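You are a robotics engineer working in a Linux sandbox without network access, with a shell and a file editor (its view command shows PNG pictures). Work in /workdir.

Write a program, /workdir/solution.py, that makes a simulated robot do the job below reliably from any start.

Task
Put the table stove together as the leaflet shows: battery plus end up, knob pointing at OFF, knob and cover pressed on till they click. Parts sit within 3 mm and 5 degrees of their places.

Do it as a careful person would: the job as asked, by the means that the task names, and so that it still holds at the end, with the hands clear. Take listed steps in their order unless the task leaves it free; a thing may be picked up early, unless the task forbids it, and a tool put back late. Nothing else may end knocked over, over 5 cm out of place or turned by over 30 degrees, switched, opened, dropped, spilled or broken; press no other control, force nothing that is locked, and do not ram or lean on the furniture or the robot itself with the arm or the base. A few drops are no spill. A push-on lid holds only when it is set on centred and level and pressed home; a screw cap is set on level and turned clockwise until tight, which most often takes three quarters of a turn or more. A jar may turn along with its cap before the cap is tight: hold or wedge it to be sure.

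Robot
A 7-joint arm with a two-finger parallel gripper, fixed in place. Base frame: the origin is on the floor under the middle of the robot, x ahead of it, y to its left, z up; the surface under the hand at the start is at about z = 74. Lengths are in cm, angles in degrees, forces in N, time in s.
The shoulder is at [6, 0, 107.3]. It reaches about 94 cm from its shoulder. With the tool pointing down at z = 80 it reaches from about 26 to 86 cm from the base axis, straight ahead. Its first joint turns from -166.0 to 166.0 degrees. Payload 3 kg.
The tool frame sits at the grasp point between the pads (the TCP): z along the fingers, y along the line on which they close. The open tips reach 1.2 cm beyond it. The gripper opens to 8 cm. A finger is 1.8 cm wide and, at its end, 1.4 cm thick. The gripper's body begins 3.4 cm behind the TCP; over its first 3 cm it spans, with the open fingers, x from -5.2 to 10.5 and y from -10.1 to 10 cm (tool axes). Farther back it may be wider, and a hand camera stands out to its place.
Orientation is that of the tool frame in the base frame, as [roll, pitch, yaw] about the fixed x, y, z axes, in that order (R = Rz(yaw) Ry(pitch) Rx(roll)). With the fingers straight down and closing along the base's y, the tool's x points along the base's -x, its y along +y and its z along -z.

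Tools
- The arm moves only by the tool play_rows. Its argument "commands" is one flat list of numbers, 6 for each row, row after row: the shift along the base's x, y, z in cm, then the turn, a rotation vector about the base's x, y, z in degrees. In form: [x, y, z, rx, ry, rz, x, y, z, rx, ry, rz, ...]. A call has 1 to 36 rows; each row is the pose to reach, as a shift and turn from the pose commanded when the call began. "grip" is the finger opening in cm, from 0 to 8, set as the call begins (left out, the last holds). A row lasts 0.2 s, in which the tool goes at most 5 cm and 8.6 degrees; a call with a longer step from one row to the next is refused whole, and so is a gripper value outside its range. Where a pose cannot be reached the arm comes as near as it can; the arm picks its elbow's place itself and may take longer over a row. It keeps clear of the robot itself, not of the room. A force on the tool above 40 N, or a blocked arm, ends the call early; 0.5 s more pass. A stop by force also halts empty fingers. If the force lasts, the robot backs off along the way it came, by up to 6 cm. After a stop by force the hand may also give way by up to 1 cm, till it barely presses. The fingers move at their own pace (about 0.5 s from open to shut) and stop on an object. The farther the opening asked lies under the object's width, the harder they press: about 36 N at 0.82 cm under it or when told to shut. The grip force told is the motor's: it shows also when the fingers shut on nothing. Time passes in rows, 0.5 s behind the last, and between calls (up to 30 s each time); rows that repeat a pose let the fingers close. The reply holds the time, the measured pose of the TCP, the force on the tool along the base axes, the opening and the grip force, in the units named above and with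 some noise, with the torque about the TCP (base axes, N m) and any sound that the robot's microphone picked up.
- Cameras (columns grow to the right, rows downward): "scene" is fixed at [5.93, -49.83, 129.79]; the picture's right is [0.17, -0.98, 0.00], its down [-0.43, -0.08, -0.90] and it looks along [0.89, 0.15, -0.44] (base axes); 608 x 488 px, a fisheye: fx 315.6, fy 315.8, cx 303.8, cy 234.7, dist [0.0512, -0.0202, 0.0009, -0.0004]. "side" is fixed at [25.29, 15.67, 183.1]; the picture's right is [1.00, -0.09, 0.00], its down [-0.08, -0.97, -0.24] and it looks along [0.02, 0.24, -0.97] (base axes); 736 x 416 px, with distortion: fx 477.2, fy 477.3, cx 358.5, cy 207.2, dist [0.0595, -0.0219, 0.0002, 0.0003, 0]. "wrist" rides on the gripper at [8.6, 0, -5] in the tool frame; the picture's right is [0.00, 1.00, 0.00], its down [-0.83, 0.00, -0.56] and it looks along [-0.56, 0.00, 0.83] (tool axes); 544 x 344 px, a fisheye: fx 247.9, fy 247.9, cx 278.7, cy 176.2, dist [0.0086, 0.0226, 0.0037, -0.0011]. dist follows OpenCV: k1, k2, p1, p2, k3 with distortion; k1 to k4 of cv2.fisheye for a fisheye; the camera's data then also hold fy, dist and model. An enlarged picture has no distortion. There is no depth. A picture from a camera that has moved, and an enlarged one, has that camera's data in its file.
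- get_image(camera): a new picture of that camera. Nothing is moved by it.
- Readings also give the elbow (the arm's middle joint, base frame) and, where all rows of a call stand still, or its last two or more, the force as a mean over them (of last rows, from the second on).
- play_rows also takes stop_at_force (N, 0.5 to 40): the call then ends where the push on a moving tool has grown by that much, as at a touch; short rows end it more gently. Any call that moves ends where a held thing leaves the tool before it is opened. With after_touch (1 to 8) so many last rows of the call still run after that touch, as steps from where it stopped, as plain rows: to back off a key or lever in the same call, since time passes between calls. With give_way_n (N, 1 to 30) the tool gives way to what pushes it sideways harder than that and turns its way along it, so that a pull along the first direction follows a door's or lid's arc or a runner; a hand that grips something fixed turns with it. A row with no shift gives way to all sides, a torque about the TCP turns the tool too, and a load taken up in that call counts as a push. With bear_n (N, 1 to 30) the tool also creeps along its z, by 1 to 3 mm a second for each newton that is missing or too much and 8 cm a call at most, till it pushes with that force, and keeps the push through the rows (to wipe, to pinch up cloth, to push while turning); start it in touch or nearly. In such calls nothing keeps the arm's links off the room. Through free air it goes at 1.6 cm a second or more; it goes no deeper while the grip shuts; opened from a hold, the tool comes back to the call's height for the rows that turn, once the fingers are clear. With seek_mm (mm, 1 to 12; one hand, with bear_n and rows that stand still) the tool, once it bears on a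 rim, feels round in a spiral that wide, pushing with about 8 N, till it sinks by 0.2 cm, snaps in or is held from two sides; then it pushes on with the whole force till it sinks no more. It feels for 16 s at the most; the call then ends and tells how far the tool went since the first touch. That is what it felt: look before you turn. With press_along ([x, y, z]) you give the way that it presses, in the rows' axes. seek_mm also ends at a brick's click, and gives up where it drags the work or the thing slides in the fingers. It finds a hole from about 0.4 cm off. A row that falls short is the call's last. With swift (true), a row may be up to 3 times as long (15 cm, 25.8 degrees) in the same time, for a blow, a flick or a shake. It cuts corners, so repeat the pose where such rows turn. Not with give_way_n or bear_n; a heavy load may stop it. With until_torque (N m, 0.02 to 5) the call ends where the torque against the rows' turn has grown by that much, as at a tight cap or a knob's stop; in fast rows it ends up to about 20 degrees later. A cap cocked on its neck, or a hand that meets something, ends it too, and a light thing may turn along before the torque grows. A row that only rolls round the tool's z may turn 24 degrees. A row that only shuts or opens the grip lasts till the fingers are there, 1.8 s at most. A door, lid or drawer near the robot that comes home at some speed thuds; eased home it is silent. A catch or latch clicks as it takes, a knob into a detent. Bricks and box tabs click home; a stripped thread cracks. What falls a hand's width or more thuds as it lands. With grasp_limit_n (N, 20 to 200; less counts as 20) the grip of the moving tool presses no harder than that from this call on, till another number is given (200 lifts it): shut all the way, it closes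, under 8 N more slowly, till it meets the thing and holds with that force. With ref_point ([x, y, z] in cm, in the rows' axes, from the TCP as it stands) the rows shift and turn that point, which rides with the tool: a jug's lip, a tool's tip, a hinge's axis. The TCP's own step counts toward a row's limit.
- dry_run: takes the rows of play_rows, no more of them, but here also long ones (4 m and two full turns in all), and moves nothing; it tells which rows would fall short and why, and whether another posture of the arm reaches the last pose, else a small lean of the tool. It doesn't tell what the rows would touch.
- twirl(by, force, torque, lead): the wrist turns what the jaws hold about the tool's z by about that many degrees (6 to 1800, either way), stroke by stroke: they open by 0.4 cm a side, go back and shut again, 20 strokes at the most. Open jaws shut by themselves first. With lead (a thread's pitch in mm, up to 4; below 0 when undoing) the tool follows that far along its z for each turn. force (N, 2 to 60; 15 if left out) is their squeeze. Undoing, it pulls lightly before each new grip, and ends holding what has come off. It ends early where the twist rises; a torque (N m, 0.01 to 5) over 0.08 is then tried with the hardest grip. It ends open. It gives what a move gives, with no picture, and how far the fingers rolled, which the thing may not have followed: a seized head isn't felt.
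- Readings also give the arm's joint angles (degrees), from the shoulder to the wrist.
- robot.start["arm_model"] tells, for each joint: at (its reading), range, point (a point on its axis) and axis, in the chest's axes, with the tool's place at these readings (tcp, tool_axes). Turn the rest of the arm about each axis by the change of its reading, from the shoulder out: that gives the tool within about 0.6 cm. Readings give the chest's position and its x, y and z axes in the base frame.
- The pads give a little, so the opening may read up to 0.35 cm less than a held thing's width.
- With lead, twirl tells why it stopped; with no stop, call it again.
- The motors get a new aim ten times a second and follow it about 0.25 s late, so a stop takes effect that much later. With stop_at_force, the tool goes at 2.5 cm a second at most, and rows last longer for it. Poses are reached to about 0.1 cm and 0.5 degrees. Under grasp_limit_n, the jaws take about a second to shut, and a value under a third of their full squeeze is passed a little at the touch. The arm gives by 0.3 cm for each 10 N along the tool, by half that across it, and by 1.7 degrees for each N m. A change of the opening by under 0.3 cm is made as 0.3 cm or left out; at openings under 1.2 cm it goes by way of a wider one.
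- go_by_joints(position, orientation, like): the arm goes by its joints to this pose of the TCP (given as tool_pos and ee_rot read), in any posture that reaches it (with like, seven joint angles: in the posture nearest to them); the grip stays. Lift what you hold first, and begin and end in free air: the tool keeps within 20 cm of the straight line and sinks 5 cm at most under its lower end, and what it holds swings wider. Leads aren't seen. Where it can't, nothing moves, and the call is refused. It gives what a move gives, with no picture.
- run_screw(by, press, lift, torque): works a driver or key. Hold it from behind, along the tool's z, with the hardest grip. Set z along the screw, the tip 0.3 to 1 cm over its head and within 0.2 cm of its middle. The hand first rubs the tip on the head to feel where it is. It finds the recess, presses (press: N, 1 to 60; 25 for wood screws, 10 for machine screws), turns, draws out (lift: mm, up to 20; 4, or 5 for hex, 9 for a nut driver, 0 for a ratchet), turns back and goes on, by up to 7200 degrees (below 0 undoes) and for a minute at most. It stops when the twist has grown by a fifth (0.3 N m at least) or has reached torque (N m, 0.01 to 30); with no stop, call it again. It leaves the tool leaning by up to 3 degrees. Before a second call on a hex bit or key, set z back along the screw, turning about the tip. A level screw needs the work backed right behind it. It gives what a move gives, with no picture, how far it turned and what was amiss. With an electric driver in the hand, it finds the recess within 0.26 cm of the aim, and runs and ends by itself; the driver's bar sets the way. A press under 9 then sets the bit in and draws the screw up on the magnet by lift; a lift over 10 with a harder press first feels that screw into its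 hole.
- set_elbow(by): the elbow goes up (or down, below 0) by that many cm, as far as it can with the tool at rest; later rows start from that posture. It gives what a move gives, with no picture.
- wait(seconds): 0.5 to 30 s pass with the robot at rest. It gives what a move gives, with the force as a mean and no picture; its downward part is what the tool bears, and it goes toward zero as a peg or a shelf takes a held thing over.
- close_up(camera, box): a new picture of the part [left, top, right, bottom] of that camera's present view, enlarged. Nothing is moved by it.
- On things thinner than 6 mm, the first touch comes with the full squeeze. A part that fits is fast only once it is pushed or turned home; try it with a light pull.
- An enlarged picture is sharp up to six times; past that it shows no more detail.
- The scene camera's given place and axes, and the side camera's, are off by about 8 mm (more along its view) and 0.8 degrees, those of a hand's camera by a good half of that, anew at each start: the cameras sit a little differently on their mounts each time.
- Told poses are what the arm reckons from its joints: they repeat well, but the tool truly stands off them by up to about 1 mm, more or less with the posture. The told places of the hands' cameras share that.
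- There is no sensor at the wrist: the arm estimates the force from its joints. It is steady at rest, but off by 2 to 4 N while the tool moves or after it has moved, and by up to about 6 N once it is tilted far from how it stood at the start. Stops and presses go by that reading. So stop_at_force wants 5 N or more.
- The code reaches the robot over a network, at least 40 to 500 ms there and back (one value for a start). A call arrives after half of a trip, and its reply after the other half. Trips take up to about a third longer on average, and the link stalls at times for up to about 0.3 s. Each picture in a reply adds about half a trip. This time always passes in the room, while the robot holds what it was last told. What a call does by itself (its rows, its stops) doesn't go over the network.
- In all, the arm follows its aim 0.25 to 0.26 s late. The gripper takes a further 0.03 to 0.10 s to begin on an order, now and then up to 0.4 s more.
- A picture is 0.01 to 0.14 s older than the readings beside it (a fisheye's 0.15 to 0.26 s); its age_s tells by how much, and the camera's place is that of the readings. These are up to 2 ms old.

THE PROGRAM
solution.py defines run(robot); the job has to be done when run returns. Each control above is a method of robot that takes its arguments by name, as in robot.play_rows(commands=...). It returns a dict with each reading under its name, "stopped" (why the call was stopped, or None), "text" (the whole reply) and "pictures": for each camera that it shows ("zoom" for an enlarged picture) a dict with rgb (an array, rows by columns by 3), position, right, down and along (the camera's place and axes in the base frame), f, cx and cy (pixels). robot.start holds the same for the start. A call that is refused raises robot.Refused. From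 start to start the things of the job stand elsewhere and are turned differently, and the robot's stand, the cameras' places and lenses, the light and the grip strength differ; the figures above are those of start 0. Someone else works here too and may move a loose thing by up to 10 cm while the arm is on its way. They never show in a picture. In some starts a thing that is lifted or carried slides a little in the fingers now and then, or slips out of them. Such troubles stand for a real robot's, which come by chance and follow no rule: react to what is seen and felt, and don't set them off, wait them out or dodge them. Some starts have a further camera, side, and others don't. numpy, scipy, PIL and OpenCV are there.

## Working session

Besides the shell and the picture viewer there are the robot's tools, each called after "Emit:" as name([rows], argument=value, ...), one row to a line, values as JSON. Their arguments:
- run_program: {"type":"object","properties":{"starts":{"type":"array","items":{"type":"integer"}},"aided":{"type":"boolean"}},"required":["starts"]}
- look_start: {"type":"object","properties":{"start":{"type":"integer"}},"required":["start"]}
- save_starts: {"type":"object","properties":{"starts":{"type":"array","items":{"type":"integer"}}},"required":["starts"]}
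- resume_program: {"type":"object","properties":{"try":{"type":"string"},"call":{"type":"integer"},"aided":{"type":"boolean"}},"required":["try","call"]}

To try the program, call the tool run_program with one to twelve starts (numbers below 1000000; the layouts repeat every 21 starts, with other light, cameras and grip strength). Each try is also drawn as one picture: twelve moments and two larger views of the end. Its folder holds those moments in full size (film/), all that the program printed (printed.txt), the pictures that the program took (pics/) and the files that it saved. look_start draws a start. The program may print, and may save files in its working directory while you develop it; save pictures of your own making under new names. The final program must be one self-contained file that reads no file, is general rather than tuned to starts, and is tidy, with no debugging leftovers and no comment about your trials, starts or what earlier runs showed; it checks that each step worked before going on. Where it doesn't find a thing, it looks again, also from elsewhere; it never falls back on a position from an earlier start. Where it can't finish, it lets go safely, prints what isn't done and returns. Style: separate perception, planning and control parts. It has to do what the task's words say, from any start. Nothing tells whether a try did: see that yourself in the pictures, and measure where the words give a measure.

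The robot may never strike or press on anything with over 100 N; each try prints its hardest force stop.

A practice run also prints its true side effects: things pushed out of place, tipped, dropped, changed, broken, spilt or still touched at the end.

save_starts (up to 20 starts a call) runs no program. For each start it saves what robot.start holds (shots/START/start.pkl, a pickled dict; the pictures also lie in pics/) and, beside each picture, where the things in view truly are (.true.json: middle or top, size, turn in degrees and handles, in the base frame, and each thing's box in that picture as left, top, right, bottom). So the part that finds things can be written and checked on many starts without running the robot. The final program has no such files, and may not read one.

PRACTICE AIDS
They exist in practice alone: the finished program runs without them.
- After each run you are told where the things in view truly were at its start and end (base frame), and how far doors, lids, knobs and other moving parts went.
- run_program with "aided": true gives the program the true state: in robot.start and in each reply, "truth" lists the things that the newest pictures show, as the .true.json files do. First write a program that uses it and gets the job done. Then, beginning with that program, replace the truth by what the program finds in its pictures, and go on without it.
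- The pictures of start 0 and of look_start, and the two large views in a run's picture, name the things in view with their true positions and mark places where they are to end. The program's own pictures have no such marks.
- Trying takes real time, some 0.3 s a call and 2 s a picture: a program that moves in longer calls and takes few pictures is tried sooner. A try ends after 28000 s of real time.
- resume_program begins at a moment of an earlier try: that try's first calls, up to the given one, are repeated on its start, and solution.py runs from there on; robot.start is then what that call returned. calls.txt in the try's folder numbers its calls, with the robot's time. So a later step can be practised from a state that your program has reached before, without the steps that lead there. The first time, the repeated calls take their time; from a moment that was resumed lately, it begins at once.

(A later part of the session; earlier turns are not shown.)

```bash
cd /workdir && cat dev/src/45* dev/src/50* dev/src/55* dev/src/70*
```

```text
# ======================================================================================
# Perception, part 3: the hand camera
# ======================================================================================


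def told_mount(picture, tool):
    camera = frame(picture["position"])
    axes = np.array([picture[name] for name in ("right", "down", "along")]).T
    camera[:3, :3] = Rotation.from_matrix(axes).as_matrix()
    return inverse(tool) @ camera


def overlaid(views):
    """The mean of views of the same box: the hand stays sharp in it while the room fades."""
    first = views[0]
    picture = dict(zip(("cx", "cy"), first.centre + 0.5), f=first.focal, rgb=np.mean([v.bytes for v in views], 0))
    return View(picture, first.tool, first.opening, inverse(first.tool) @ first.pose)


def mount_from_pads(view):
    """The camera's place on the hand, changed so that each finger pad shows where it is."""
    mount, points, pixels = inverse(view.tool) @ view.pose, [], []
    poses = np.array([shifted(view.tool, view.pose[:3, :2] @ shift) for shift in lattice(*[span(1.8, 0.05)] * 2)])
    for pad in pad_shape(view.opening).solids:
        sighting = Sighting(view, Thing(Shape("pad", "black", [pad]), view.tool), [])
        points.append(sighting.points.mean(0))
        pixels.append(view.pixels(apply(best_pose([sighting], poses, 0.1), points[-1])))

    def misses(numbers):
        shown = view.flatten(apply(inverse(mount @ frame(numbers[:3], numbers[3:])), points))
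        return np.concatenate([(shown - pixels).ravel(), numbers])

    numbers = least_squares(misses, np.zeros(6)).x
    return mount @ frame(numbers[:3], numbers[3:])


def calibrate(pad_view, views, stove, reaches):
    """Fits the camera's place on the hand to the finger pads and to the stove seen from many sides."""
    mount, pose = inverse(pad_view.tool) @ pad_view.pose, stove.pose
    sightings = sightings_of(views, stove, [])
    _, stops = np.unique([sighting.view.tool[:3, 3] for sighting in sightings], axis=0, return_inverse=True)
    pads = Sighting(pad_view, Thing(pad_shape(pad_view.opening), pad_view.tool), [])

    def solution(numbers):
        return frame(numbers[:3], numbers[3:6]) @ mount, pose @ frame(numbers[6:9], Z * numbers[9])

    def poses_of(numbers):
        new_mount, new_pose = solution(numbers)
        play = [frame(error[:3], error[3:]) for error in numbers[10:].reshape(-1, 6)]
        poses = [sighting.view.pose @ inverse(sighting.view.tool @ play[stop] @ new_mount) @ new_pose
                 for sighting, stop in zip(sightings, stops)]
        return poses + [pad_view.pose @ inverse(new_mount)]

    spread = [0.03] * 3 + [0.8] * 3 + [0.5, 0.5, 0.1, 1] + [0.04] * 6 * (stops.max() + 1)
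    mount, stove.pose = solution(adjust(sightings + [pads], poses_of, spread, reaches))
    for view in [pad_view, *views]:
        view.set_mount(mount)
    return mount


class Camera:
    """Takes enlarged pictures with the hand camera."""

    def __init__(self, robot, arm):
        picture = robot.start["pictures"]["wrist"]
        self.robot, self.arm = robot, arm
        self.focal, self.centre = picture["f"], np.array([picture["cx"], picture["cy"]])
        self.size = np.array(np.shape(picture["rgb"])[1::-1])
        self.mount = told_mount(picture, arm.tool)
        self.whole = self.box(0, -4, 37)

    def box(self, across, down, half):
        """The part of the fisheye's picture round a direction; all three are angles."""
        half = min(np.radians(half) * self.focal, self.size.min() / 2)
        middle = np.clip(self.centre + np.radians([across, down]) * self.focal, half, self.size - half)
        return np.round([*(middle - half), *(middle + half)]).tolist()

    def box_round(self, points, margin):
        inner = apply(inverse(self.arm.tool @ self.mount), np.atleast_2d(points))
        angles = unit(inner[:, :2]) * np.degrees(np.arccos(unit(inner)[:, 2:]))
        room = np.degrees(np.arctan(margin / norm(inner, axis=1).mean()))
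        low, high = np.clip([angles.min(0) - room, angles.max(0) + room], -40, 40)
        return self.box(*(low + high) / 2, np.clip((high - low).max() / 2, 6, 37))

    def take(self, *boxes):
        """Views of the boxes; they are taken again if the arm has crept meanwhile."""
        for _ in range(4):
            tool = self.arm.tool
            pictures = [self.robot.close_up(camera="wrist", box=box)["pictures"]["zoom"] for box in boxes]
            self.arm.wait()
            if is_near(tool, self.arm.tool, 0.03, 0.08):
                break
        return [View(picture, self.arm.tool, self.arm.opening, self.mount) for picture in pictures]


# ======================================================================================
# Planning, part 1: what the arm can reach
# ======================================================================================


def tool_pose(place, heading, pitch=0.0):
    """Fingers down with the camera looking towards heading; a pitch below 0 raises the camera."""
    return frame(place, Z * (heading + 180)) @ frame(turn=Y * pitch) @ frame(turn=X * 180)


def heading_of(tools):
    return np.degrees(np.arctan2(-tools[..., 0, 1], tools[..., 1, 1]))


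class Kinematics:
    """The arm's joints, with the elbow kept up."""

    def __init__(self, start):
        model, chest = start["arm_model"], np.array(start["chest position"])
        self.zero = np.array(model["at"])
        self.limits = np.array(model["range"]).T
        self.points = np.array(model["point"]) + chest
        self.axes = unit(np.array(model["axis"]))
        self.tool = frame(np.array(model["tcp"]) + chest)
        self.tool[:3, :3] = Rotation.from_matrix(np.array(model["tool_axes"]).T).as_matrix()
        self.shoulder = self.points[0]

    def azimuth(self, places):
        return bearing((np.asarray(places) - self.shoulder).T)

    def radius(self, places):
        return norm((np.asarray(places) - self.shoulder)[..., :2], axis=-1)

    def place(self, azimuth, radius, height):
        return self.shoulder * (1, 1, 0) + heading_vector(azimuth) * radius + Z * height

    def roll(self, tools):
        """About what the last joint reads at these tool poses."""
        middle = self.limits[:, 6].mean()
        return middle + wrap(self.azimuth(tools[..., :3, 3]) - heading_of(tools) - middle)

    def forward(self, joints):
        """Tool poses, joint axes and joint places for rows of joint angles."""
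        chain = np.tile(np.eye(4), (len(joints), 1, 1))
        axes, points = [], []
        for axis, point, turns in zip(self.axes, self.points, (joints - self.zero).T):
            axes.append(chain[:, :3, :3] @ axis)
            points.append(chain[:, :3, :3] @ point + chain[:, :3, 3])
            link = np.tile(np.eye(4), (len(joints), 1, 1))
            link[:, :3, :3] = Rotation.from_rotvec(turns[:, None] * axis, degrees=True).as_matrix()
            link[:, :3, 3] = point - link[:, :3, :3] @ point
            chain = chain @ link
        return chain @ self.tool, np.stack(axes, 1), np.stack(points, 1)

    def solve(self, tools):
        """Joint angles for a stack of tool poses, and their room to the limits (below 0: no way)."""
        tools = np.asarray(tools)
        far = (self.radius(tools[:, :3, 3]) - 50) / 30
        joints = np.array([0, 15, 0, 125, 0, 40, 0]) + far[:, None] * (0, 35, 0, -55, 0, 15, 0)
        joints[:, 0], joints[:, 6] = self.azimuth(tools[:, :3, 3]), self.roll(tools)
        ease = np.array([1, 1, 0.15, 1, 1, 1, 1])
        for damping in np.geomspace(0.1, 1e-4, 16):
            reached, axes, points = self.forward(joints)
            twist = Rotation.from_matrix(tools[:, :3, :3] @ reached[:, :3, :3].transpose(0, 2, 1))
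            miss = np.hstack([(tools[:, :3, 3] - reached[:, :3, 3]) / 30, twist.as_rotvec()])
            effect = np.dstack([np.cross(axes, reached[:, None, :3, 3] - points) / 30, axes]) * ease[:, None]
            gram = effect.transpose(0, 2, 1) @ effect + damping * np.eye(6)
            step = (effect @ np.linalg.solve(gram, miss[..., None]))[..., 0] * ease
            joints = np.clip(joints + np.degrees(step).clip(-30, 30), *self.limits)
        room = np.minimum(joints - self.limits[0] - (0, 0, 0, 14, 0, 0, 0), self.limits[1] - joints).min(1)
        return joints, np.where(norm(miss, axis=1) < 0.004, room, -1.0)


# ======================================================================================
# Planning, part 2: the leaflet's steps and the ways to hold each part
# ======================================================================================


@dataclass(eq=False)
class Step:
    """A part and its seat in the stove's frame, which it enters depth above its end."""

    shape: Shape
    seat: np.ndarray
    depth: float
    pressed: bool = False
    clicks: bool = False
    topples: bool = False


STEPS = [
    Step(IGNITER, raised(frame(SPARK_SOCKET), 0.4), 1.4),
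    Step(PROBE, raised(frame(PROBE_SOCKET), 0.4), 1.4),
    Step(HEAD, frame(Z * 0.4), 1.6),
    Step(PAN, frame(), 0.4),
    Step(RING, frame(Z * 3.8), 1.2),
    Step(CAP, frame(Z * 3.8), 1.2),
    *(Step(FIN, pose, 1.58, topples=True) for pose in SLOTS),
    Step(BATTERY, raised(frame(WELL), -3.8), 5.2, pressed=True),
    Step(COVER, frame(WELL), 1.4, pressed=True, clicks=True),
    Step(KNOB, raised(frame(STEM, Z * 90), 0.2), 1.1, pressed=True, clicks=True),
]


@dataclass(eq=False)
class Grip:
    """The tool's pose in the frame of a part, the part's width there, and what speaks against it.

    A hand that comes at a slant, an angle about its x axis, tips the part as it closes.
    """

    tool: np.ndarray
    width: float
    cost: float
    shallow: bool = False
    slant: float = 0.0

    @property
    def approach(self):
        return self.tool @ frame(turn=X * self.slant)


def grips(tips, width, cost=0.0, at=(0, 0), headings=(0,)):
    """Grips from above at several pitches, with the fingertips reaching down to the height tips."""
    found = []
    for pitch in range(-40, 31, 10):
        height = tips + 1.2 * np.cos(np.radians(pitch)) + 0.9 * abs(np.sin(np.radians(pitch)))
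        found += [Grip(tool_pose((*at, height), heading, pitch), width, cost + abs(pitch) / 25)
                  for heading in headings]
    return found


GRIPS = {
    IGNITER: grips(1.75, 1.2) + grips(3.85, 0.24, 4),
    PROBE: grips(1.75, 1.2) + grips(3.8, 0.6, 4),
    HEAD: grips(1.9, 5.4) + grips(3.55, 2.8, 2),
    PAN: grips(0.8, 0.3, 0, (7.29, 0), (90, -90)) + grips(1.15, 0.3, 1, (7.29, 0), (90, -90)),
    RING: grips(0.25, 5.8),
    CAP: grips(1.42, 2.4),
    FIN: grips(5.55, 6.6, 0, (2.1, 0), (90, -90)) + grips(5.0, 0.5, 8, (0.3, 0), (0, 180)),
    BATTERY: grips(4.6, 3.3),
    COVER: grips(0.9, 5.0),
    KNOB: grips(0.25, 4.0, headings=range(0, 360, 15)),
}

# Where a fallen part can be pinched: a point, the closing line (None: any diameter), width and cost.
PINCHES = {
    IGNITER: [(Z * 2.4, None, 1.2, 0), (Z * 2.9, None, 1.2, 0.3)],
    PROBE: [(Z * 2.4, None, 1.2, 0), (Z * 2.9, None, 1.2, 0.3)],
    HEAD: [(Z * 2.75, None, 5.4, 0), (Z * 4.1, None, 2.8, 2), (Z * 0.7, None, 2.15, 2)],
    PAN: [],
    RING: [(Z * 0.55, None, 5.8, 0)],
    CAP: [(Z * 1.65, None, 2.4, 0), (Z * 0.5, None, 1.05, 2)],
    FIN: [((0, 0, 4.4), X, 2.4, 0), ((2.1, 0, 6.65), X, 6.6, 1.5), ((0, 0, 2.5), X, 2.4, 1), ((3, 0, 6.7), Z, 1.4, 3),
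          ((0, 0, 6.5), Y, 0.5, 4), ((4.3, 0, 6.9), Y, 0.5, 4), ((0, 0, 3.5), Y, 0.5, 4), ((0, 0, 0.9), Y, 0.5, 4)],
    BATTERY: [(Z * 4.0, None, 3.3, 0), (Z * 5.0, None, 3.3, 0.5), (Z * 2.5, None, 3.3, 0), (Z * 1.2, None, 3.3, 0.5)],
    COVER: [(Z * 1.8, None, 5.0, 0)],
    KNOB: [(Z * 0.65, None, 4.0, 0), (Z * 2.1, Y, 0.94, 2)],
}
PAD = lattice(np.linspace(-0.9, 0.9, 37), [0], np.linspace(-0.6, 1.2, 37))
SPINS = [frame(turn=Z * angle) for angle in range(0, 360, 15)]


def equivalents(shape, pose):
    """The poses in which a part looks as it does in this one."""
    return np.array([pose @ spin for spin in SPINS] if is_round(shape) else [pose])


def way_out(tool):
    """The steepest direction in which open fingers can leave a part."""
    return unit(Z - tool[..., :3, 1] * tool[..., 2:3, 1])


def grips_for(part):
    """The usual grips, and for a part that is not upright those that suit the way it lies."""
    found = list(GRIPS[part.shape])
    if not is_round(part.shape) and lean_of(part.pose) <= 12:
        found = [replace(grip, slant=np.degrees(np.arcsin((part.pose @ grip.tool)[2, 1]))) for grip in found]
    for point, line, width, cost in PINCHES[part.shape] if lean_of(part.pose) > 12 else ():
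        line = unit(np.cross(part.pose[:3, 2] + X * 1e-6, Z)) if line is None else part.pose[:3, :3] @ line
        up = unit(Z - line * line[2])
        for side, pitch, depth in lattice((1, -1), range(-60, 46, 5), (1.2, 0.8, 0.48, 0.16)) if up[2] > 0.7 else ():
            tool = np.eye(4)
            tool[:3, :3] = np.column_stack([np.cross(up, line * side), line * side, -up])
            tool = tool @ frame(turn=-Y * pitch)
            pad = apply(tool, PAD)
            spot = pad[abs(pad @ up - (pad @ up).min() - depth) < 0.06].mean(0)
            tool = inverse(part.pose) @ shifted(tool, apply(part.pose, point) - spot)
            found.append(Grip(tool, width, cost + 0.4 / depth + (pitch / 45) ** 2, depth < 0.3))
    return found


def slanted_grips(part):
    """Grips for a part that stands where the hand cannot come level."""
    return [replace(grip, tool=frame(turn=Z * spin) @ raised(grip.tool, lift), slant=slant,
                    cost=grip.cost + abs(slant) / 10 + 2 * lift)
            for grip in GRIPS[part.shape] if is_round(part.shape) and grip.cost < 2
            for spin, slant, lift in lattice((0, 5, 10), span(20, 10), (0,))]


def offset_from(part, seat):
    """How far a part's foot or middle is from where it would be on its seat, and how far it is turned."""
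    pose = inverse(seat) @ part.pose
    distance = max(norm(apply(pose, point) - point) for point in (np.zeros(3), part.shape.middle))
    return distance, lean_of(pose) if is_round(part.shape) else norm(turn_between(np.eye(4), pose))


# ======================================================================================
# Control: moving the arm and working the fingers
# ======================================================================================

GIVE = 0.03  # cm that the arm yields for each newton


def subdivided(poses, shift, turn):
    """The poses after the first, with more between them so that no step is longer than given."""
    steps = []
    for start, end in zip(poses, poses[1:]):
        count = int(max(norm(end[:3, 3] - start[:3, 3]) / shift, norm(turn_between(start, end)) / turn)) + 1
        steps += [blend(start, end, (i + 1) / count) for i in range(count)]
    return steps


class Arm:
    """Moves the tool through absolute poses, keeps the newest readings and minds the held part."""

    def __init__(self, robot, world):
        self.robot, self.world = robot, world
        self.sounds = ""
        self.note(robot.start)
        self.aim = self.tool

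    def note(self, reply):
        tool = frame(reply["tool_pos"])
        tool[:3, :3] = Rotation.from_euler("xyz", reply["ee_rot"], degrees=True).as_matrix()
        if self.world.held:
            self.world.held.pose = tool @ inverse(self.tool) @ self.world.held.pose
        self.tool, self.opening, self.force = tool, reply["gripper_width"], np.array(reply["force"])
        self.sounds += str(reply.get("heard") or "")

    def check_hold(self):
        if self.world.held and self.opening < 0.06:
            raise Setback(f"the {self.world.lose().shape.name} slipped out of the fingers")

    def play(self, poses, **options):
        """One call of rows. Returns why it was stopped, or None."""
        rows = [[*(pose[:3, 3] - self.aim[:3, 3]), *turn_between(self.aim, pose)] for pose in poses]
        reply = self.robot.play_rows(commands=np.round(rows, 4).ravel().tolist(), **options)
        self.note(reply)
        stopped = reply["stopped"]
        if stopped and "row's line" in stopped:
            self.aim = self.stop_on([self.aim, *poses])
        else:
            self.aim = self.tool if stopped or "bear_n" in options else poses[-1]
        self.check_hold()
        return stopped

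    def stop_on(self, path):
        """The commanded pose after a stop: on the path, as far along as the tool got."""
        poses = np.array(subdivided(path, 0.04, 0.2))
        gaps = norm((poses - self.tool) * (10, 10, 10, 1), axis=(1, 2))
        return poses[gaps.argmin()] if gaps.min() < 0.8 else self.tool

    def follow(self, poses, pace=4.0, rest=0, **options):
        rows = subdivided([self.aim, *poses], pace, 7.5)
        rows += rows[-1:] * rest
        for first in range(0, len(rows), 22):
            stopped = self.play(rows[first:first + 22], **options)
            if stopped:
                return stopped
        return None

    def go(self, poses, pace=4.0, **options):
        """Follows poses through free air."""
        stopped = self.follow(poses, pace, rest=3, **options)
        if stopped or not is_near(self.tool, poses[-1], 0.5, 2.5):
            self.aim = self.tool
            raise Setback(f"the arm did not get through ({stopped or 'it fell short'})")

    def close_in(self, *poses):
        """Goes gently through poses close by, and takes out what the tool then misses of the last."""
        self.go(poses, 0.5, stop_at_force=8)
        miss = (poses[-1] - self.tool)[:3, 3]
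        if norm(miss) > 0.1:
            self.aim = shifted(self.aim, -0.6 * miss)
            self.go(poses[-1:])

    def lower(self, depth, force, pace=0.12):
        """Goes straight down by depth at the most; tells whether it met that much force."""
        return bool(self.follow([raised(self.aim, -depth)], pace, stop_at_force=force))

    def feel_in(self):
        """Lets a part that stands on the rim of its hole feel its way in."""
        self.play([self.aim] * 4, bear_n=10, seek_mm=3, press_along=[0, 0, -1])

    def ease(self, gap=0.0):
        """Takes the load off what the tool stands on."""
        self.follow([raised(self.aim, gap + GIVE * max(self.force[2] - 2, 0))], 0.3, rest=1)

    def withdraw(self, distance):
        self.follow([shifted(self.aim, way_out(self.aim) * distance)], 1.0, rest=3)

    def wait(self, seconds=0.5):
        self.note(self.robot.wait(seconds=seconds))
        self.check_hold()

    def set_fingers(self, opening):
        self.play([self.aim] * 4, grip=opening)
```

```bash
cd /workdir && cat dev/src/60*
```

```text
# ======================================================================================
# Planning, part 3: grasps, view points and ways that keep clear of everything
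# ======================================================================================

LEAST_GAPS = np.array([0.07] * 2 + [0.2] * 2 + [0.25] * 6)
EASY_GAPS = np.array([0.5] * 2 + [1.0] * 2 + [2.5] * 6)
NO_WAY = 1000.0
HOVER = 8.0


class Setback(Exception):
    """Something did not go as planned; the step may be tried again."""


class Impasse(Exception):
    """The job cannot be finished."""


@dataclass
class Landing:
    """The pose that a held part is to take; the fingers open to opening when it is short of that."""

    pose: np.ndarray
    opening: float
    short: float = 0.0
    on_seat: bool = True


def spread_for(width, play):
    """The opening that leaves play at each side of a part."""
    return float(np.clip(width + 2 * play, 1.5, 8))


class Planner:
    def __init__(self, kinematics, world):
        self.kinematics, self.world = kinematics, world
        self.shunned = []

    def room_gap(self, points):
        """How far points are from the table top, the wall and the robot's own column."""
        gaps = np.minimum(points[..., 2] - TABLE, self.kinematics.radius(points) - 12)
        table = self.world.table
        return np.minimum(gaps, table.half[0] - 1.5 - apply(inverse(table.pose), points)[..., 0]) if table else gaps

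    def room_gaps(self, tools, opening):
        """For each tool pose the gap between each box of the hand and the room."""
        corners = np.einsum("tij,bcj->tbci", tools[:, :3, :3], hand_corners(opening))
        return self.room_gap(corners + tools[:, None, None, :3, 3]).min(2)

    def hand_gaps(self, tool, opening, things):
        """The gap at each box of the hand: a row for the room and one for each thing close by."""
        boxes, back = hand_boxes(opening), inverse(tool)
        middles, halves = boxes.mean(2), np.ptp(boxes, axis=2) / 2
        corners = apply(tool, hand_corners(opening))
        rows = [self.room_gap(corners).min(1)]
        low, high = corners.min((0, 1)) - 3, corners.max((0, 1)) + 3
        for thing in things:
            if norm(thing.middle - np.clip(thing.middle, low, high)) < thing.shape.reach:
                skin = thing.skin(1.0 if thing.shape is LEAFLET else 0.45)
                skin = apply(back, skin[skin[:, 2] > low[2]])
                skin = skin[(abs(skin - (2.7, 0, -10)) < (11, 14.5, 14)).all(1)].astype(np.float32)
                if len(skin):
                    beyond = np.maximum(abs(skin[:, None] - np.float32(middles)) - np.float32(halves), 0)
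                    rows.append(np.sqrt(np.einsum("ijk,ijk->ij", beyond, beyond).min(0)) - (thing.shape is LEAFLET))
        return np.array(rows)

    def reach_costs(self, tools):
        """What speaks against each tool pose on the part of the arm's joints and links."""
        joints, room = self.kinematics.solve(tools)
        _, axes, places = self.kinematics.forward(joints)
        knuckles = places[:, 5:6] + axes[:, 5:6] * [[-6], [6]]
        links = np.concatenate([np.linspace(places[:, 3], places[:, 5], 6, axis=1), knuckles], 1)
        free = self.room_gap(links[:, 4:]).min(1) > 7
        leaflet = self.world.get(LEAFLET)
        if leaflet:
            free &= KDTree(leaflet.skin(1.0)).query(links)[0].min(1) > 8
        return np.where(free & (room > 3), 3 * np.maximum(1 - room / 25, 0) ** 2, NO_WAY)

    def best_station(self, tools, opening, things, biases=0.0, bound=NO_WAY):
        """Of poses for the tool to come down to, the cost and the number of the best one under bound."""
        costs = 8 * abs(tools[:, 2, 1]) + abs(self.kinematics.roll(tools) + 20) / 400 + biases
        for other in self.shunned:
            costs += [2.0 * is_near(tool, other, 3, 20) for tool in tools]
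        costs[(tools[:, 2, 2] > -0.2) | (abs(tools[:, 2, 1]) > 0.72)] = NO_WAY
        costs[(self.room_gaps(tools, opening) < LEAST_GAPS).any(1)] = NO_WAY
        hovers, some, best = tools.copy(), costs < bound, (bound, None)
        hovers[:, :3, 3] += way_out(tools) * HOVER
        if some.any():
            costs[some] += self.reach_costs(np.concatenate([tools[some], hovers[some]])).reshape(2, -1).max(0)
        for number in np.argsort(costs):
            crowding = 0.0
            for share in (0, 0.25, 0.55, 1):
                if costs[number] + crowding < best[0]:
                    gaps = self.hand_gaps(blend(tools[number], hovers[number], share), opening, things)
                    squeeze = (np.maximum(1 - gaps / EASY_GAPS, 0) ** 3).max(1).sum() * 3
                    crowding = max(crowding, squeeze if (gaps >= LEAST_GAPS).all() else NO_WAY)
            if costs[number] + crowding < best[0]:
                best = costs[number] + crowding, number
        return best

    def seating(self, part, grip, step, bound=NO_WAY):
        """The cost of bringing a held part to its seat, and how to (None if there is no way under bound)."""
        seat, others = self.world.get(STOVE).pose @ step.seat, self.world.without(part)
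        poses, best = equivalents(part.shape, seat), (bound, None)
        for short, play in lattice((0, 0.35, 0.7, 1.6, 2.6), (0.45, 0.2)):
            extra, opening = 6 * short / step.depth + 2 * (play < 0.3), spread_for(grip.width, play)
            if short <= max(step.depth - 0.45, 0) and extra < best[0]:
                cost, number = self.best_station(raised(poses @ grip.tool, short + 0.1), opening, others, extra, best[0])
                if number is not None:
                    best = cost, Landing(poses[number], opening, short)
        return best

    def parking(self, part, grip, place, bound=NO_WAY):
        """Like seating, for setting a part down at a place on the table, as upright as may be."""
        held, leans = inverse(grip.tool), abs(np.array(LEANS[part.shape]))
        tools, biases = [], []
        for rest in np.unique(leans):
            trials = [tool_pose((0, 0, 0), self.kinematics.azimuth(place), pitch) for pitch in range(-75, 50)]
            misses = np.array([abs(lean_of(tool @ held) - rest) for tool in trials])
            for number in np.flatnonzero((misses < 13) & (np.rint(misses) % 4 == 0) | (misses == misses.min())):
                skin = apply(trials[number] @ held, part.shape.skin(0.3))
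                tool = shifted(trials[number], -np.append(skin.mean(0)[:2], skin[:, 2].min()))
                tools += [shifted(spin @ tool, place) for spin in SPINS[::2]]
                biases += [rest / 8 + misses[number] / 2] * len(SPINS[::2])
        opening = spread_for(grip.width, 0.9)
        cost, number = self.best_station(raised(np.array(tools), 0.1), opening, self.world.without(part),
                                         np.array(biases), bound)
        return cost, None if number is None else Landing(tools[number] @ held, opening, on_seat=False)

    def free_place(self, part):
        """A place on the table with much room round it, well within reach and not far from the part."""
        places = self.world.table.places(2.0, 8)
        taken = KDTree(np.vstack([thing.skin(1.0)[:, :2] for thing in self.world.without(part)]))
        worth = np.minimum(taken.query(places[:, :2])[0], 17) + np.minimum(self.world.table.inset(places), 14)
        worth -= np.maximum(abs(self.kinematics.radius(places) - 52) - 10, 0) / 2
        return places[(worth - norm(places - part.middle, axis=1) / 25).argmax()]

    def landing(self, part, grip, step):
        """Where to take a held part: to its seat, or else to the table for a better grip."""
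        return self.seating(part, grip, step)[1] or self.parking(part, grip, self.free_place(part))[1]

    def takings(self, part, choices):
        """For each of the grips that there is room for: its cost, itself, the part's matching pose, the opening."""
        poses, options = equivalents(part.shape, part.pose), []
        for grip in choices:
            best = (NO_WAY,)
            for play, extra in ((0.9, 0), (0.4, 1), (0.2, 3)):
                tools, opening = poses @ grip.approach, spread_for(grip.width, play + abs(grip.slant) / 50)
                cost, number = self.best_station(tools, opening, self.world.things, extra + grip.cost, best[0])
                if number is not None:
                    best = cost, grip, poses[number], opening
            if best[0] < NO_WAY:
                options.append(best)
        return sorted(options, key=lambda option: option[0])

    def grasp(self, part, step):
        """The grip, the part's matching pose and the opening that serve best to bring it on its way."""
        options = self.takings(part, grips_for(part)) or self.takings(part, slanted_grips(part))
        for plan, goal in ((self.seating, step), (self.parking, self.free_place(part))):
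            best = NO_WAY, None
            for cost, *option in options:
                if cost < best[0]:
                    more, landing = plan(part, option[0], goal, best[0] - cost)
                    best = (cost + more, option) if landing else best
            if best[1]:
                return best[1]
        raise Setback(f"there is no room to take the {part.shape.name}")

    def pressing(self, part, seat):
        """A tool pose in which the shut fingers stand on top of a part on its seat."""
        choices = grips(part.shape.skin(1.0)[:, 2].max(), 0, headings=range(0, 360, 15))
        tools = seat @ np.array([grip.tool for grip in choices])
        number = self.best_station(tools, 0, self.world.without(part), [2 * grip.cost for grip in choices])[1]
        if number is None:
            raise Setback(f"there is no room to press on the {part.shape.name}")
        return tools[number]

    def unloading(self, part, tool):
        """The tool's pose, moved to a free place and as far down as the hand can go."""
        place = self.free_place(part)
        goal = frame(turn=Z * (self.kinematics.azimuth(place) - self.kinematics.azimuth(tool[:3, 3]))) @ tool
        goal[:3, 3] = place
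        return raised(goal, 0.3 - self.room_gaps(goal[None], 8).min())

    def view_point(self, points, distance, mount, earlier):
        """A tool pose from which the camera sees the points, from another side than the earlier views."""
        target, tools, biases = points.mean(0), [], []
        things = self.world.without(self.world.held)
        for extra, swing, pitch in lattice((0, 8, 16), span(160, 20), (-25, -10, 10, 25)):
            tool = tool_pose((0, 0, 0), self.kinematics.azimuth(target) + swing, pitch)
            tools.append(shifted(tool, target - apply(tool @ mount, Z * (distance + extra))))
            apart = min([norm((tool @ mount)[:3, 2] - unit(target - view.eye)) for view in earlier], default=1)
            biases.append(extra / 8 + abs(swing) / 90 + abs(pitch + 10) / 30 + 10 * max(0.55 - apart, 0))
        costs, best = self.reach_costs(np.array(tools)) + biases, (NO_WAY, None)
        for number in np.argsort(costs):
            if costs[number] < best[0] and self.hand_gaps(tools[number], 8, things).min() > 2.5:
                eye = (tools[number] @ mount)[:3, 3]
                cost = costs[number] + 6 * np.any([thing.hides(points, eye) for thing in things], axis=0).mean()
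                best = (cost, tools[number]) if cost < best[0] else best
        if best[1] is None:
            raise Setback("there is no place to look from")
        return best[1]

    def route(self, start, end, opening):
        """The way to end, if need be by way of places where the hand has room to turn."""
        body = hand_skin(round(opening, 1))
        if self.world.held:
            body = np.vstack([body, apply(inverse(start), self.world.held.skin(0.6))])
        above = [tool_pose(self.kinematics.place(self.kinematics.azimuth(pose[:3, 3]), 46, TABLE + 25), heading_of(pose))
                 for pose in (start, end)]
        for stops in ([start, end], [start, *above, end]):
            legs = [self.way(*ends, body, opening) for ends in zip(stops, stops[1:])]
            if all(leg is not None for leg in legs):
                return np.concatenate(legs)
        raise Setback("there is no clear way")

    def way(self, start, end, body, opening):
        """Tool poses up from start and across to end, or to above end where things close by are tall.

        A part is carried low and away from the table's edges. The empty hand, which goes fast,
        stays over everything that someone might have pushed into its way.
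        """
        load = self.world.held
        things = self.world.without(load)
        under = Relief(things, 2)
        around = Relief([thing for thing in things if thing.shape is not LEAFLET], 12)
        aside = unit(np.cross(Z, (end - start)[:3, 3])) * min(norm((end - start)[:2, 3]) / 25, 1)
        options = []
        for bow in span(20, 5):
            tools = self.crossing(start, end, TABLE, bow * aside)
            tools[:, 2, 3] = 0
            points = [apply(tool, body) for tool in tools]
            heights = np.array([(under.at(some) - some[:, 2]).max() for some in points])
            if not load or self.shunned:
                hang = np.array([-some[:, 2].min() for some in points])
                heights = np.maximum(heights, np.maximum(around.at(tools[:, :3, 3]), TABLE + 4) + hang)
            heights = np.array([start[2, 3], *(heights + 1.5), end[2, 3]])
            heights = np.max([heights[:-2], heights[1:-1], heights[2:]], axis=0)
            tools[:, 2, 3] = np.minimum(np.maximum.accumulate(heights), np.maximum.accumulate(heights[::-1])[::-1])
            brink = np.maximum(1 - self.world.table.inset(tools[:, :3, 3]) / 15, 0).mean() if load else 0
            if self.room_gaps(tools[1:], opening).min() > 0.2:
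                options.append((-tools[:, 2, 3].mean() - abs(bow) / 8 - 12 * brink, tools))
        for _, tools in best_first(options):
            if self.reach_costs(tools[1:]).max() < NO_WAY:
                return tools
        return None

    def crossing(self, start, end, height, bow):
        """Poses from over start to over end, no lower than height, bulging sideways by bow."""
        kinematics, ends = self.kinematics, np.array([start, end])
        rolls, places = kinematics.roll(ends), np.maximum(ends[:, :3, 3], (-np.inf, -np.inf, height))
        leans = [frame(turn=-Z * heading_of(pose)) @ pose for pose in ends]
        count = int(max((norm(places[1] - places[0]) + norm(bow)) / 2.5, np.ptp(rolls) / 6, norm(turn_between(*leans)) / 6)) + 2
        tools = []
        for share in np.linspace(0, 1, count):
            place = places[0] + share * (places[1] - places[0]) + 4 * share * (1 - share) * bow
            heading = kinematics.azimuth(place) - rolls[0] - share * (rolls[1] - rolls[0])
            tools.append(frame(turn=Z * heading) @ blend(*leans, share))
            tools[-1][:3, 3] = place
        return np.array(tools)
```

```bash
cd /workdir && cat dev/src/80* dev/src/90*
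```

```text
# ======================================================================================
# Looking round: perception that needs the arm to move
# ======================================================================================

UPRIGHT = np.eye(4)
LOOSE_PARTS = (PAN, RING, BATTERY, CAP, COVER, KNOB, HEAD, PROBE, IGNITER)

# The likeness under which a thing is surely gone, from which it is where it was expected, and
# from which it counts as found anew.
GONE, THERE, FOUND = 0.16, 0.28, 0.4

# How far a part may be off, along and about the axes of the tool or of its seat.
IN_HAND = (0.8, 0.04, 0.8, 7, 14, 7)
SWUNG_IN_HAND = (2.0, 0.04, 2.0, 3, 80, 4)
ON_SEAT = (0.06, 0.06, 0.8, 4, 4, 8)


class Scout:
    """Finds the things and keeps the world up to date."""

    def __init__(self, arm, camera, planner, world):
        self.arm, self.camera, self.planner, self.world = arm, camera, planner, world
        self.kinematics = planner.kinematics
        self.measured = set()

    def travel(self, goal):
        """Goes to a pose, or to above it where tall things are near; a held part goes slowly."""
        way = self.planner.route(self.arm.aim, goal, self.arm.opening)
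        try:
            self.arm.go(way, **({"stop_at_force": 10} if self.world.held else {}))
        except Setback:
            if self.world.held:
                self.planner.shunned.append(self.arm.tool)
            raise

    def stand_at(self, azimuth, radius):
        """Goes high over everything to a place from which the camera looks outward."""
        goal = tool_pose(self.kinematics.place(azimuth, radius, TABLE + 38), azimuth)
        middle = (self.arm.aim + goal)[:3, 3] / 2
        bow = heading_vector(self.kinematics.azimuth(middle)) * max(radius - self.kinematics.radius(middle), 0)
        self.arm.go(self.planner.crossing(self.arm.aim, goal, TABLE + 31, bow))

    def find_stove(self, radius):
        ahead = self.kinematics.azimuth(self.arm.tool[:3, 3])
        for swing in (0, -25, 25, -50, 50, -70, 70):
            self.stand_at(ahead + swing, radius)
            view, = self.camera.take(self.camera.whole)
            places = self.kinematics.place(ahead + swing, 55, TABLE + PLATE) + lattice(*[span(42, 0.3)] * 2, [0])
            for _, base in hunt([view], BURNER_BASE, [UPRIGHT], places, 0.3, self.world)[:2]:
                turns, everywhere = spun(STOVE, UPRIGHT, 0.6), np.ones_like(view.rgb[..., 0])
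                for _, pose in sweep(view, STOVE, turns, base.pose[None, :3, 3], 0.5, view.directions, everywhere):
                    stove = Thing(STOVE, pose)
                    if fit([view], stove, [], (1, 1, 0.5, 0.5, 0.5, 2)) > 0.5:
                        return stove
        raise Setback("the stove is nowhere to be seen")

    def panorama(self, radius):
        """Wide and sharp views of the whole table, and the stove; the camera's place is measured on the way."""
        camera, wide, sharp = self.camera, [], []
        stove = self.find_stove(radius)
        in_camera, tool = inverse(self.arm.tool @ camera.mount) @ stove.pose, self.arm.tool
        for azimuth in self.kinematics.azimuth(stove.middle) + np.linspace(-52, 48, 6):
            self.stand_at(azimuth, radius)
            whole, *halves = camera.take(camera.whole, camera.box(0, -19, 21.5), camera.box(0, 12, 18.5))
            wide, sharp = wide + [whole], sharp + halves
        pad_view = overlaid(wide)
        for _ in range(2):
            mount = mount_from_pads(pad_view)
            for view in [pad_view, *wide, *sharp]:
                view.set_mount(mount)
        pose = tool @ mount @ in_camera
        stove.pose = frame((*pose[:2, 3], TABLE + PLATE), Z * bearing(pose[:3, 0]))
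        for reaches in ((14, 8), (4, 2)):
            camera.mount = calibrate(pad_view, wide + sharp, stove, reaches)
        return wide, sharp, stove

    def survey(self):
        """Finds the table and all things on it; those that don't show clearly are noted as doubtful."""
        world = self.world
        for radius in (36.0, 41.0, 32.0):
            wide, sharp, stove = self.panorama(radius)
            if fit(wide + sharp, stove, []) > 0.55:
                break
        else:
            raise Setback("the pictures of the stove do not agree")
        world.table = table = find_table(wide, self.kinematics.shoulder)
        world.things.append(stove)
        stand = self.enter(wide, STAND, spun(STAND, UPRIGHT, 0.6), table.places(0.6, 6), 0.6)
        world.things += [Thing(FIN, stand.pose @ holder) for holder in HOLDERS]
        facing = spun(LEAFLET, UPRIGHT, 1.2, bearing(table.pose[:3, 0]) - 90, 40)
        self.enter(wide, LEAFLET, facing, table.places(1.0, 8), 1.0)
        for shape in LOOSE_PARTS:
            rests = [UPRIGHT] if is_round(shape) else spun(shape, UPRIGHT, 0.6)
            self.enter(sharp + wide if shape is PAN else sharp, shape, rests, world.vacant(table.places(0.2)), 0.2)

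    def enter(self, views, shape, rests, places, step):
        """Adds the best match for a shape to the world."""
        found = hunt(views, shape, rests, places, step, self.world)
        worth, thing = found[0] if found else (0.0, Thing(shape, self.world.table.pose))
        self.world.things.append(thing)
        if worth < FOUND:
            self.world.doubt(thing)
        return thing

    def expect(self, thing, likeness, least=THERE):
        if likeness < least:
            self.world.doubt(thing)
            raise Setback(f"the {thing.shape.name} is not where it was")

    def look_at(self, part):
        """Measures a resting part from where the hand is."""
        views = self.camera.take(self.camera.box_round(part.skin(1.0), 1.2))
        spin = 0.01 if is_round(part.shape) and abs(part.pose[2, 2]) > 0.99 else 12
        play, expected = (1.2, 1.2, 0.04, 0.1, 0.1, spin), part.pose
        likeness = track(views, part, self.world.certain(part).things, play, frame(part.middle))
        part.pose = part.pose if likeness >= THERE else expected
        self.expect(part, likeness)

    def look_in_hand(self):
        """Measures the held part; tells whether it could be made out."""
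        part, tool = self.world.held, self.arm.tool
        expected = part.pose
        for margin, play, least in ((1.2, IN_HAND, FOUND), (3.0, SWUNG_IN_HAND, THERE)):
            if track(self.camera.take(self.camera.box_round(part.skin(1.0), margin)), part,
                     self.world.certain(part).things, play, tool) > least:
                return True
            part.pose = expected
        return False

    def fit_stove(self, views, centre):
        """Fits the stove so that it is most exact at centre; returns its likeness."""
        stove = self.world.get(STOVE)
        trial = replace(stove)
        spread = (0.3, 0.3, 0.05, 0.05, 0.05, 0.5)
        likeness = fit(views, trial, self.world.certain().without(stove), spread, (7, 3, 2), frame(centre))
        if likeness >= THERE:
            self.world.move(stove, trial.pose)
        return likeness

    def look_at_stove(self, seat):
        """Measures the stove round a seat, given in its frame."""
        stove, camera = self.world.get(STOVE), self.camera
        centre = apply(stove.pose, (*seat[:2, 3], 1))
        self.expect(stove, self.fit_stove(camera.take(camera.whole, camera.box_round(centre, 5.5)), centre))

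    def look_on_seat(self, part):
        """Measures a part that was just put on its seat; tells whether it shows there."""
        camera = self.camera
        views = camera.take(camera.box_round(part.skin(1.0), 2.0), camera.whole)
        self.expect(self.world.get(STOVE), self.fit_stove(views, part.pose[:3, 3]))
        return track(views[:1], part, self.world.certain(part).things, ON_SEAT) > THERE

    def check_surroundings(self, part):
        """Makes sure that the things which show round a part are still where they were."""
        views, world = self.camera.take(self.camera.whole), self.world
        for thing in world.without(part, *self.measured, *world.riders(world.get(STOVE))):
            screens = world.without(thing)
            if norm((thing.middle - part.middle)[:2]) < thing.shape.reach + 14:
                for sighting in sightings_of(views, thing, screens):
                    if sighting.share > (0.8 if thing.shape in LEANS else 0.25):
                        self.expect(thing, fit(views, replace(thing), screens), GONE)

    def views_of(self, points, distance, margin):
        """Views of some points from two sides."""
        views = []
        if not self.world.held and self.arm.opening < 7.5:
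            self.travel(self.arm.aim)
            self.arm.set_fingers(8)
        for _ in range(2):
            self.travel(self.planner.view_point(thinned(points, 60), distance, self.camera.mount, views))
            views += self.camera.take(self.camera.box_round(points, margin))
        return views

    def close_views(self, part):
        """Views of a part from two sides, to which the stove is fitted too if it carries the part."""
        views = self.views_of(part.skin(1.0), 14 + 1.5 * part.shape.reach, 2.0)
        if lies_over(self.world.get(STOVE), part.middle):
            self.fit_stove(views, part.middle)
        return views

    def look_over(self, parts):
        """Measures several parts on the stove in the same views; returns those that show."""
        skin = np.vstack([part.skin(1.0) for part in parts])
        try:
            views = self.views_of(skin, 26, 1.0)
        except Setback:
            return []
        self.fit_stove(views, skin.mean(0))
        return [part for part in parts if track(views, part, self.world.without(part), ON_SEAT) > FOUND]

    def areas_round(self, thing, step):
        """Yields the places round where a thing was, then those of the rest of the table, piece by piece."""
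        table, last = self.world.table, thing.pose[:3, 3]
        places = table.places(step)
        for spot in [last, *sorted(table.places(20, 16), key=lambda spot: norm(spot - last))]:
            near = places[norm((places - spot)[:, :2], axis=1) < 14.5]
            if len(near) and self.kinematics.radius(spot) < 98:
                yield near

    def find_base(self, base):
        """Finds the stove, the stand or the leaflet after it has been pushed along the table."""
        others, rest = self.world.certain(base), frame(turn=Z * bearing(base.pose[:3, 0]))
        for places in self.areas_round(base, 0.5):
            places[:, 2] = TABLE + PLATE * (base.shape is STOVE)
            views = self.views_of(apply(shifted(rest, places.mean(0)), base.shape.skin(2.0)), 42, 10)
            found = hunt(views, base.shape, spun(base.shape, rest, 0.5, 0, 45), places, 0.5, others)
            for _, thing in found[:3]:
                change = thing.pose @ inverse(base.pose)
                riders = [Thing(part.shape, change @ part.pose) for part in self.world.riders(base)]
                if fit(views, thing, others.things + riders) > FOUND:
                    return thing.pose
        return None

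    def find_on_seat(self, part):
        """Finds a part that sits, well or badly, on a seat close to where it was."""
        others, stove = self.world.certain(part), self.world.get(STOVE)
        for step in STEPS:
            thing = Thing(step.shape, stove.pose @ step.seat)
            free = not any(other.shape is step.shape and is_near(other.pose, thing.pose, 1, 181) for other in others.things)
            if step.shape is part.shape and free and norm((thing.middle - part.middle)[:2]) < 4:
                views = self.close_views(thing)
                thing.pose = stove.pose @ step.seat
                track(views, thing, others.things, (0.06, 0.06, 1.8, 12, 12, 1 if is_round(part.shape) else 20))
                if fit(views, thing, others.things, (0.15, 0.15, 0.2, 3, 3, 3), (4, 2)) > FOUND:
                    return thing.pose
        return None

    def find_loose(self, part):
        """Finds a part wherever and however it lies."""
        others, shape, refuted = self.world.certain(part), part.shape, []
        for places in self.areas_round(part, 0.25):
            views = self.views_of(others.supported(places), 30, shape.reach / 2)
            found = find_part(views, shape, places, [], others)
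            for worth, thing in found[:6]:
                if worth > 0.22 and all(norm(thing.middle - spot) > 2 for spot in refuted):
                    refuted.append(thing.middle)
                    near = thing.middle + lattice(*[span(2, 0.25)] * 2, [0])
                    guesses = [other.pose for _, other in found if norm(other.middle - thing.middle) < 2][:4]
                    worth, thing = find_part(self.close_views(thing), shape, near, guesses, others)[0]
                    if worth > FOUND:
                        return thing.pose
        return None

    def find_again(self, thing):
        self.world.doubt(thing)
        pose = self.find_on_seat(thing) if thing.shape in LEANS else self.find_base(thing)
        if pose is None and thing.shape in LEANS:
            pose = self.find_loose(thing)
        if pose is None:
            raise Impasse(f"the {thing.shape.name} is nowhere to be seen")
        self.world.move(thing, pose)
        self.world.doubtful.remove(thing)
        self.measured.add(thing)

    def clear_doubts(self):
        for thing in sorted(self.world.doubtful, key=lambda thing: -thing.shape.reach):
            self.find_again(thing)


# ======================================================================================
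# The job
# ======================================================================================

ATTEMPTS = 14
TOUCH, PUSH = 7, 26
SURELY_SEATED, SEATED = (0.2, 3.2), (0.27, 4.2)


class Job:
    def __init__(self, robot):
        self.world = World()
        self.arm = Arm(robot, self.world)
        self.planner = Planner(Kinematics(robot.start), self.world)
        self.scout = Scout(self.arm, Camera(robot, self.arm), self.planner, self.world)
        self.fitted = {}
        self.pressed = set()

    def seat(self, step):
        return self.world.get(STOVE).pose @ step.seat

    def grip(self):
        """How the held part is held."""
        return Grip(inverse(self.world.held.pose) @ self.arm.tool, self.arm.opening + 0.1, 0)

    def reach_for(self, part, grip, opening):
        """Brings the open fingers round a part, looking at it from above and again from there."""
        arm, scout = self.arm, self.scout

        def goal(height):
            tool = part.pose @ grip.approach
            return shifted(tool, way_out(tool) * height)

        self.planner.shunned.append(goal(0))
        scout.travel(goal(HOVER))
        arm.set_fingers(opening)
        scout.check_surroundings(part)
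        scout.look_at(part)
        spare = 0.3 * grip.shallow
        arm.close_in(goal(HOVER), goal(spare))
        scout.look_at(part)
        if not is_near(arm.tool, goal(spare), 0.2, 3):
            arm.close_in(goal(spare))
        if grip.shallow and arm.lower(0.7, 5, 0.06):
            arm.ease(0.05)

    def pick(self, part, step):
        arm = self.arm
        grip, part.pose, opening = self.planner.grasp(part, step)
        try:
            self.reach_for(part, grip, opening)
            arm.set_fingers(0)
            if arm.opening < 0.06 or abs(arm.opening + 0.1 - grip.width) > 0.45:
                arm.set_fingers(opening)
                raise Setback(f"the fingers missed the {part.shape.name}")
        except Setback:
            if not self.world.doubtful:
                self.world.doubt(part)
            raise
        self.planner.shunned.pop()
        part.pose = part.pose @ grip.approach @ inverse(grip.tool)
        part.pose = shifted(part.pose, arm.tool[:3, 1] * (inverse(part.pose @ grip.tool) @ arm.tool)[1, 3])
        self.world.held = part
        self.pressed.discard(part)
        arm.go([raised(arm.aim, 1.8)], 0.5)

    def release(self, opening):
        self.world.held = None
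        self.arm.ease()
        self.arm.set_fingers(opening)
        self.arm.withdraw(HOVER)

    def set_down(self, goal, opening):
        """Lowers the held part onto the table and lets go of it."""
        arm, part = self.arm, self.world.held
        self.scout.travel(raised(goal, HOVER))
        self.scout.check_surroundings(part)
        arm.lower((arm.aim - goal)[2, 3] + 0.1, 5, 0.2)
        self.world.doubt(part)
        self.release(opening)

    def unload(self):
        """Sets the held part down on a free place, however it hangs in the fingers."""
        self.set_down(self.planner.unloading(self.world.held, self.arm.aim), spread_for(self.arm.opening, 1.0))

    def insert(self, part, step, landing):
        """Brings the held part over its seat, lines it up by sight and lowers it home."""
        arm, scout, stove = self.arm, self.scout, self.world.get(STOVE)
        seat = inverse(stove.pose) @ landing.pose

        def goal(height):
            return raised(stove.pose @ seat @ self.grip().tool, height)

        def gap():
            return (part.pose - stove.pose @ seat)[2, 3]

        scout.travel(goal(step.depth + 1.8))
        for _ in range(2):
            scout.look_at_stove(seat)
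            if not scout.look_in_hand() or not is_near(arm.tool, goal(gap()), 1.5, 8):
                raise Setback(f"the {part.shape.name} has shifted in the fingers")
            arm.close_in(goal(gap()), goal(step.depth + 0.45))
        arm.sounds = ""
        end, enough = landing.short or -0.7, landing.short + (0.45 if step.clicks else 0.22)
        touched = arm.lower(gap() - end, TOUCH, max(0.13, step.depth / 20))
        for force in (TOUCH + 3, TOUCH + 6, TOUCH + 9):
            if touched and gap() > max(step.depth - 0.25, enough) and force == TOUCH + 6:
                arm.feel_in()
            if touched and gap() > enough:
                touched = arm.lower(gap() - end, force)
        if gap() > max(step.depth - 0.4, 0.25) or not (touched or landing.short):
            self.planner.shunned.append(goal(landing.short))
            raise Setback(f"the {part.shape.name} did not find its seat")
        if step.clicks:
            arm.lower(1.3, PUSH, 0.06)
            if "snap" in arm.sounds or "click" in arm.sounds:
                self.pressed.add(part)
        self.release(landing.opening)
        part.pose = stove.pose @ seat

    def put(self, part, step):
        """Takes the held part to its seat, or to the table if it has to be gripped anew."""
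        landing = self.scout.look_in_hand() and self.planner.landing(part, self.grip(), step)
        if not landing:
            self.unload()
        elif landing.on_seat:
            self.insert(part, step, landing)
        else:
            self.set_down(landing.pose @ self.grip().tool, landing.opening)

    def press(self, part, step):
        """Presses a part home with the shut fingers; tells whether it went all the way down."""
        arm, stove = self.arm, self.world.get(STOVE)
        height = max((part.pose - self.seat(step))[2, 3], 0) + 0.6
        goal = inverse(stove.pose) @ self.planner.pressing(part, self.seat(step))
        self.scout.travel(raised(stove.pose @ goal, HOVER))
        self.scout.look_at_stove(step.seat)
        arm.set_fingers(0)
        arm.close_in(raised(stove.pose @ goal, HOVER), raised(stove.pose @ goal, height))
        touched = arm.lower(height + 0.5, TOUCH) and arm.lower(height + 0.7, PUSH, 0.06)
        home = touched and abs((arm.tool - stove.pose @ goal)[2, 3]) < 0.3
        arm.withdraw(HOVER)
        arm.set_fingers(8)
        return home

    def within(self, limits, part, step):
        return np.less(offset_from(part, self.seat(step)), limits).all()

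    def sits(self, part, step):
        """Checks that a part is on its seat, and presses it home if it is of that kind."""
        if self.within(SEATED, part, step) and part not in self.scout.measured:
            if step.topples or not (self.scout.look_on_seat(part) and self.within(SURELY_SEATED, part, step)):
                self.scout.find_again(part)
        centred = norm((part.pose - self.seat(step))[:2, 3]) < 0.4 and self.within((step.depth, 8), part, step)
        if step.pressed and centred and not self.is_home(part, step):
            if self.press(part, step):
                self.pressed.add(part)
            self.scout.find_again(part)
        return self.is_home(part, step)

    def is_home(self, part, step):
        return self.within(SEATED, part, step) and (part in self.pressed or not step.clicks)

    def complete(self, step, part):
        """Works on one step till its part is seen to sit on its seat; tells whether that went smoothly."""
        self.planner.shunned.clear()
        smooth = True
        for _ in range(ATTEMPTS):
            try:
                self.scout.clear_doubts()
                if not self.world.held:
                    if self.sits(part, step):
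                        self.fitted[step] = part
                        return smooth
                    self.pick(part, step)
                self.scout.measured.discard(part)
                self.put(part, step)
            except Setback as setback:
                print(f"Trying again: {setback}.")
                smooth = False
                with suppress(Setback):
                    self.arm.withdraw(4)
        raise Impasse(f"the {part.shape.name} could not be fitted")

    def review(self):
        """Looks again at the fitted parts that a knock can topple, and sets them right if need be."""
        standing = {step: part for step, part in self.fitted.items() if step.topples}
        seen = self.scout.look_over(list(standing.values())) if standing else []
        for step, part in standing.items():
            if not (part in seen and self.within(SURELY_SEATED, part, step)):
                self.world.doubt(self.fitted.pop(step))
                self.complete(step, part)

    def assemble(self):
        self.scout.survey()
        for step in STEPS:
            spare = self.world.without(*self.fitted.values())
            smooth = self.complete(step, next(thing for thing in spare if thing.shape is step.shape))
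            if not smooth or step is STEPS[-1]:
                self.review()

    def leave(self):
        """Lets go of what is held and takes the hand up and away."""
        try:
            if self.world.held:
                self.unload()
        except Setback:
            self.arm.lower(self.arm.aim[2, 3] - TABLE - 2, 5, 0.3)
            self.release(8)
        self.arm.follow([raised(self.arm.aim, max(TABLE + 24 - self.arm.aim[2, 3], 0))], rest=3)


def run(robot):
    job = Job(robot)
    try:
        job.assemble()
        print("The stove is put together.")
    except (Setback, Impasse, robot.Refused) as reason:
        missing = ", ".join(step.shape.name for step in STEPS if step not in job.fitted)
        print(f"Not finished: {reason}. Not fitted: {missing}.")
    job.leave()
```

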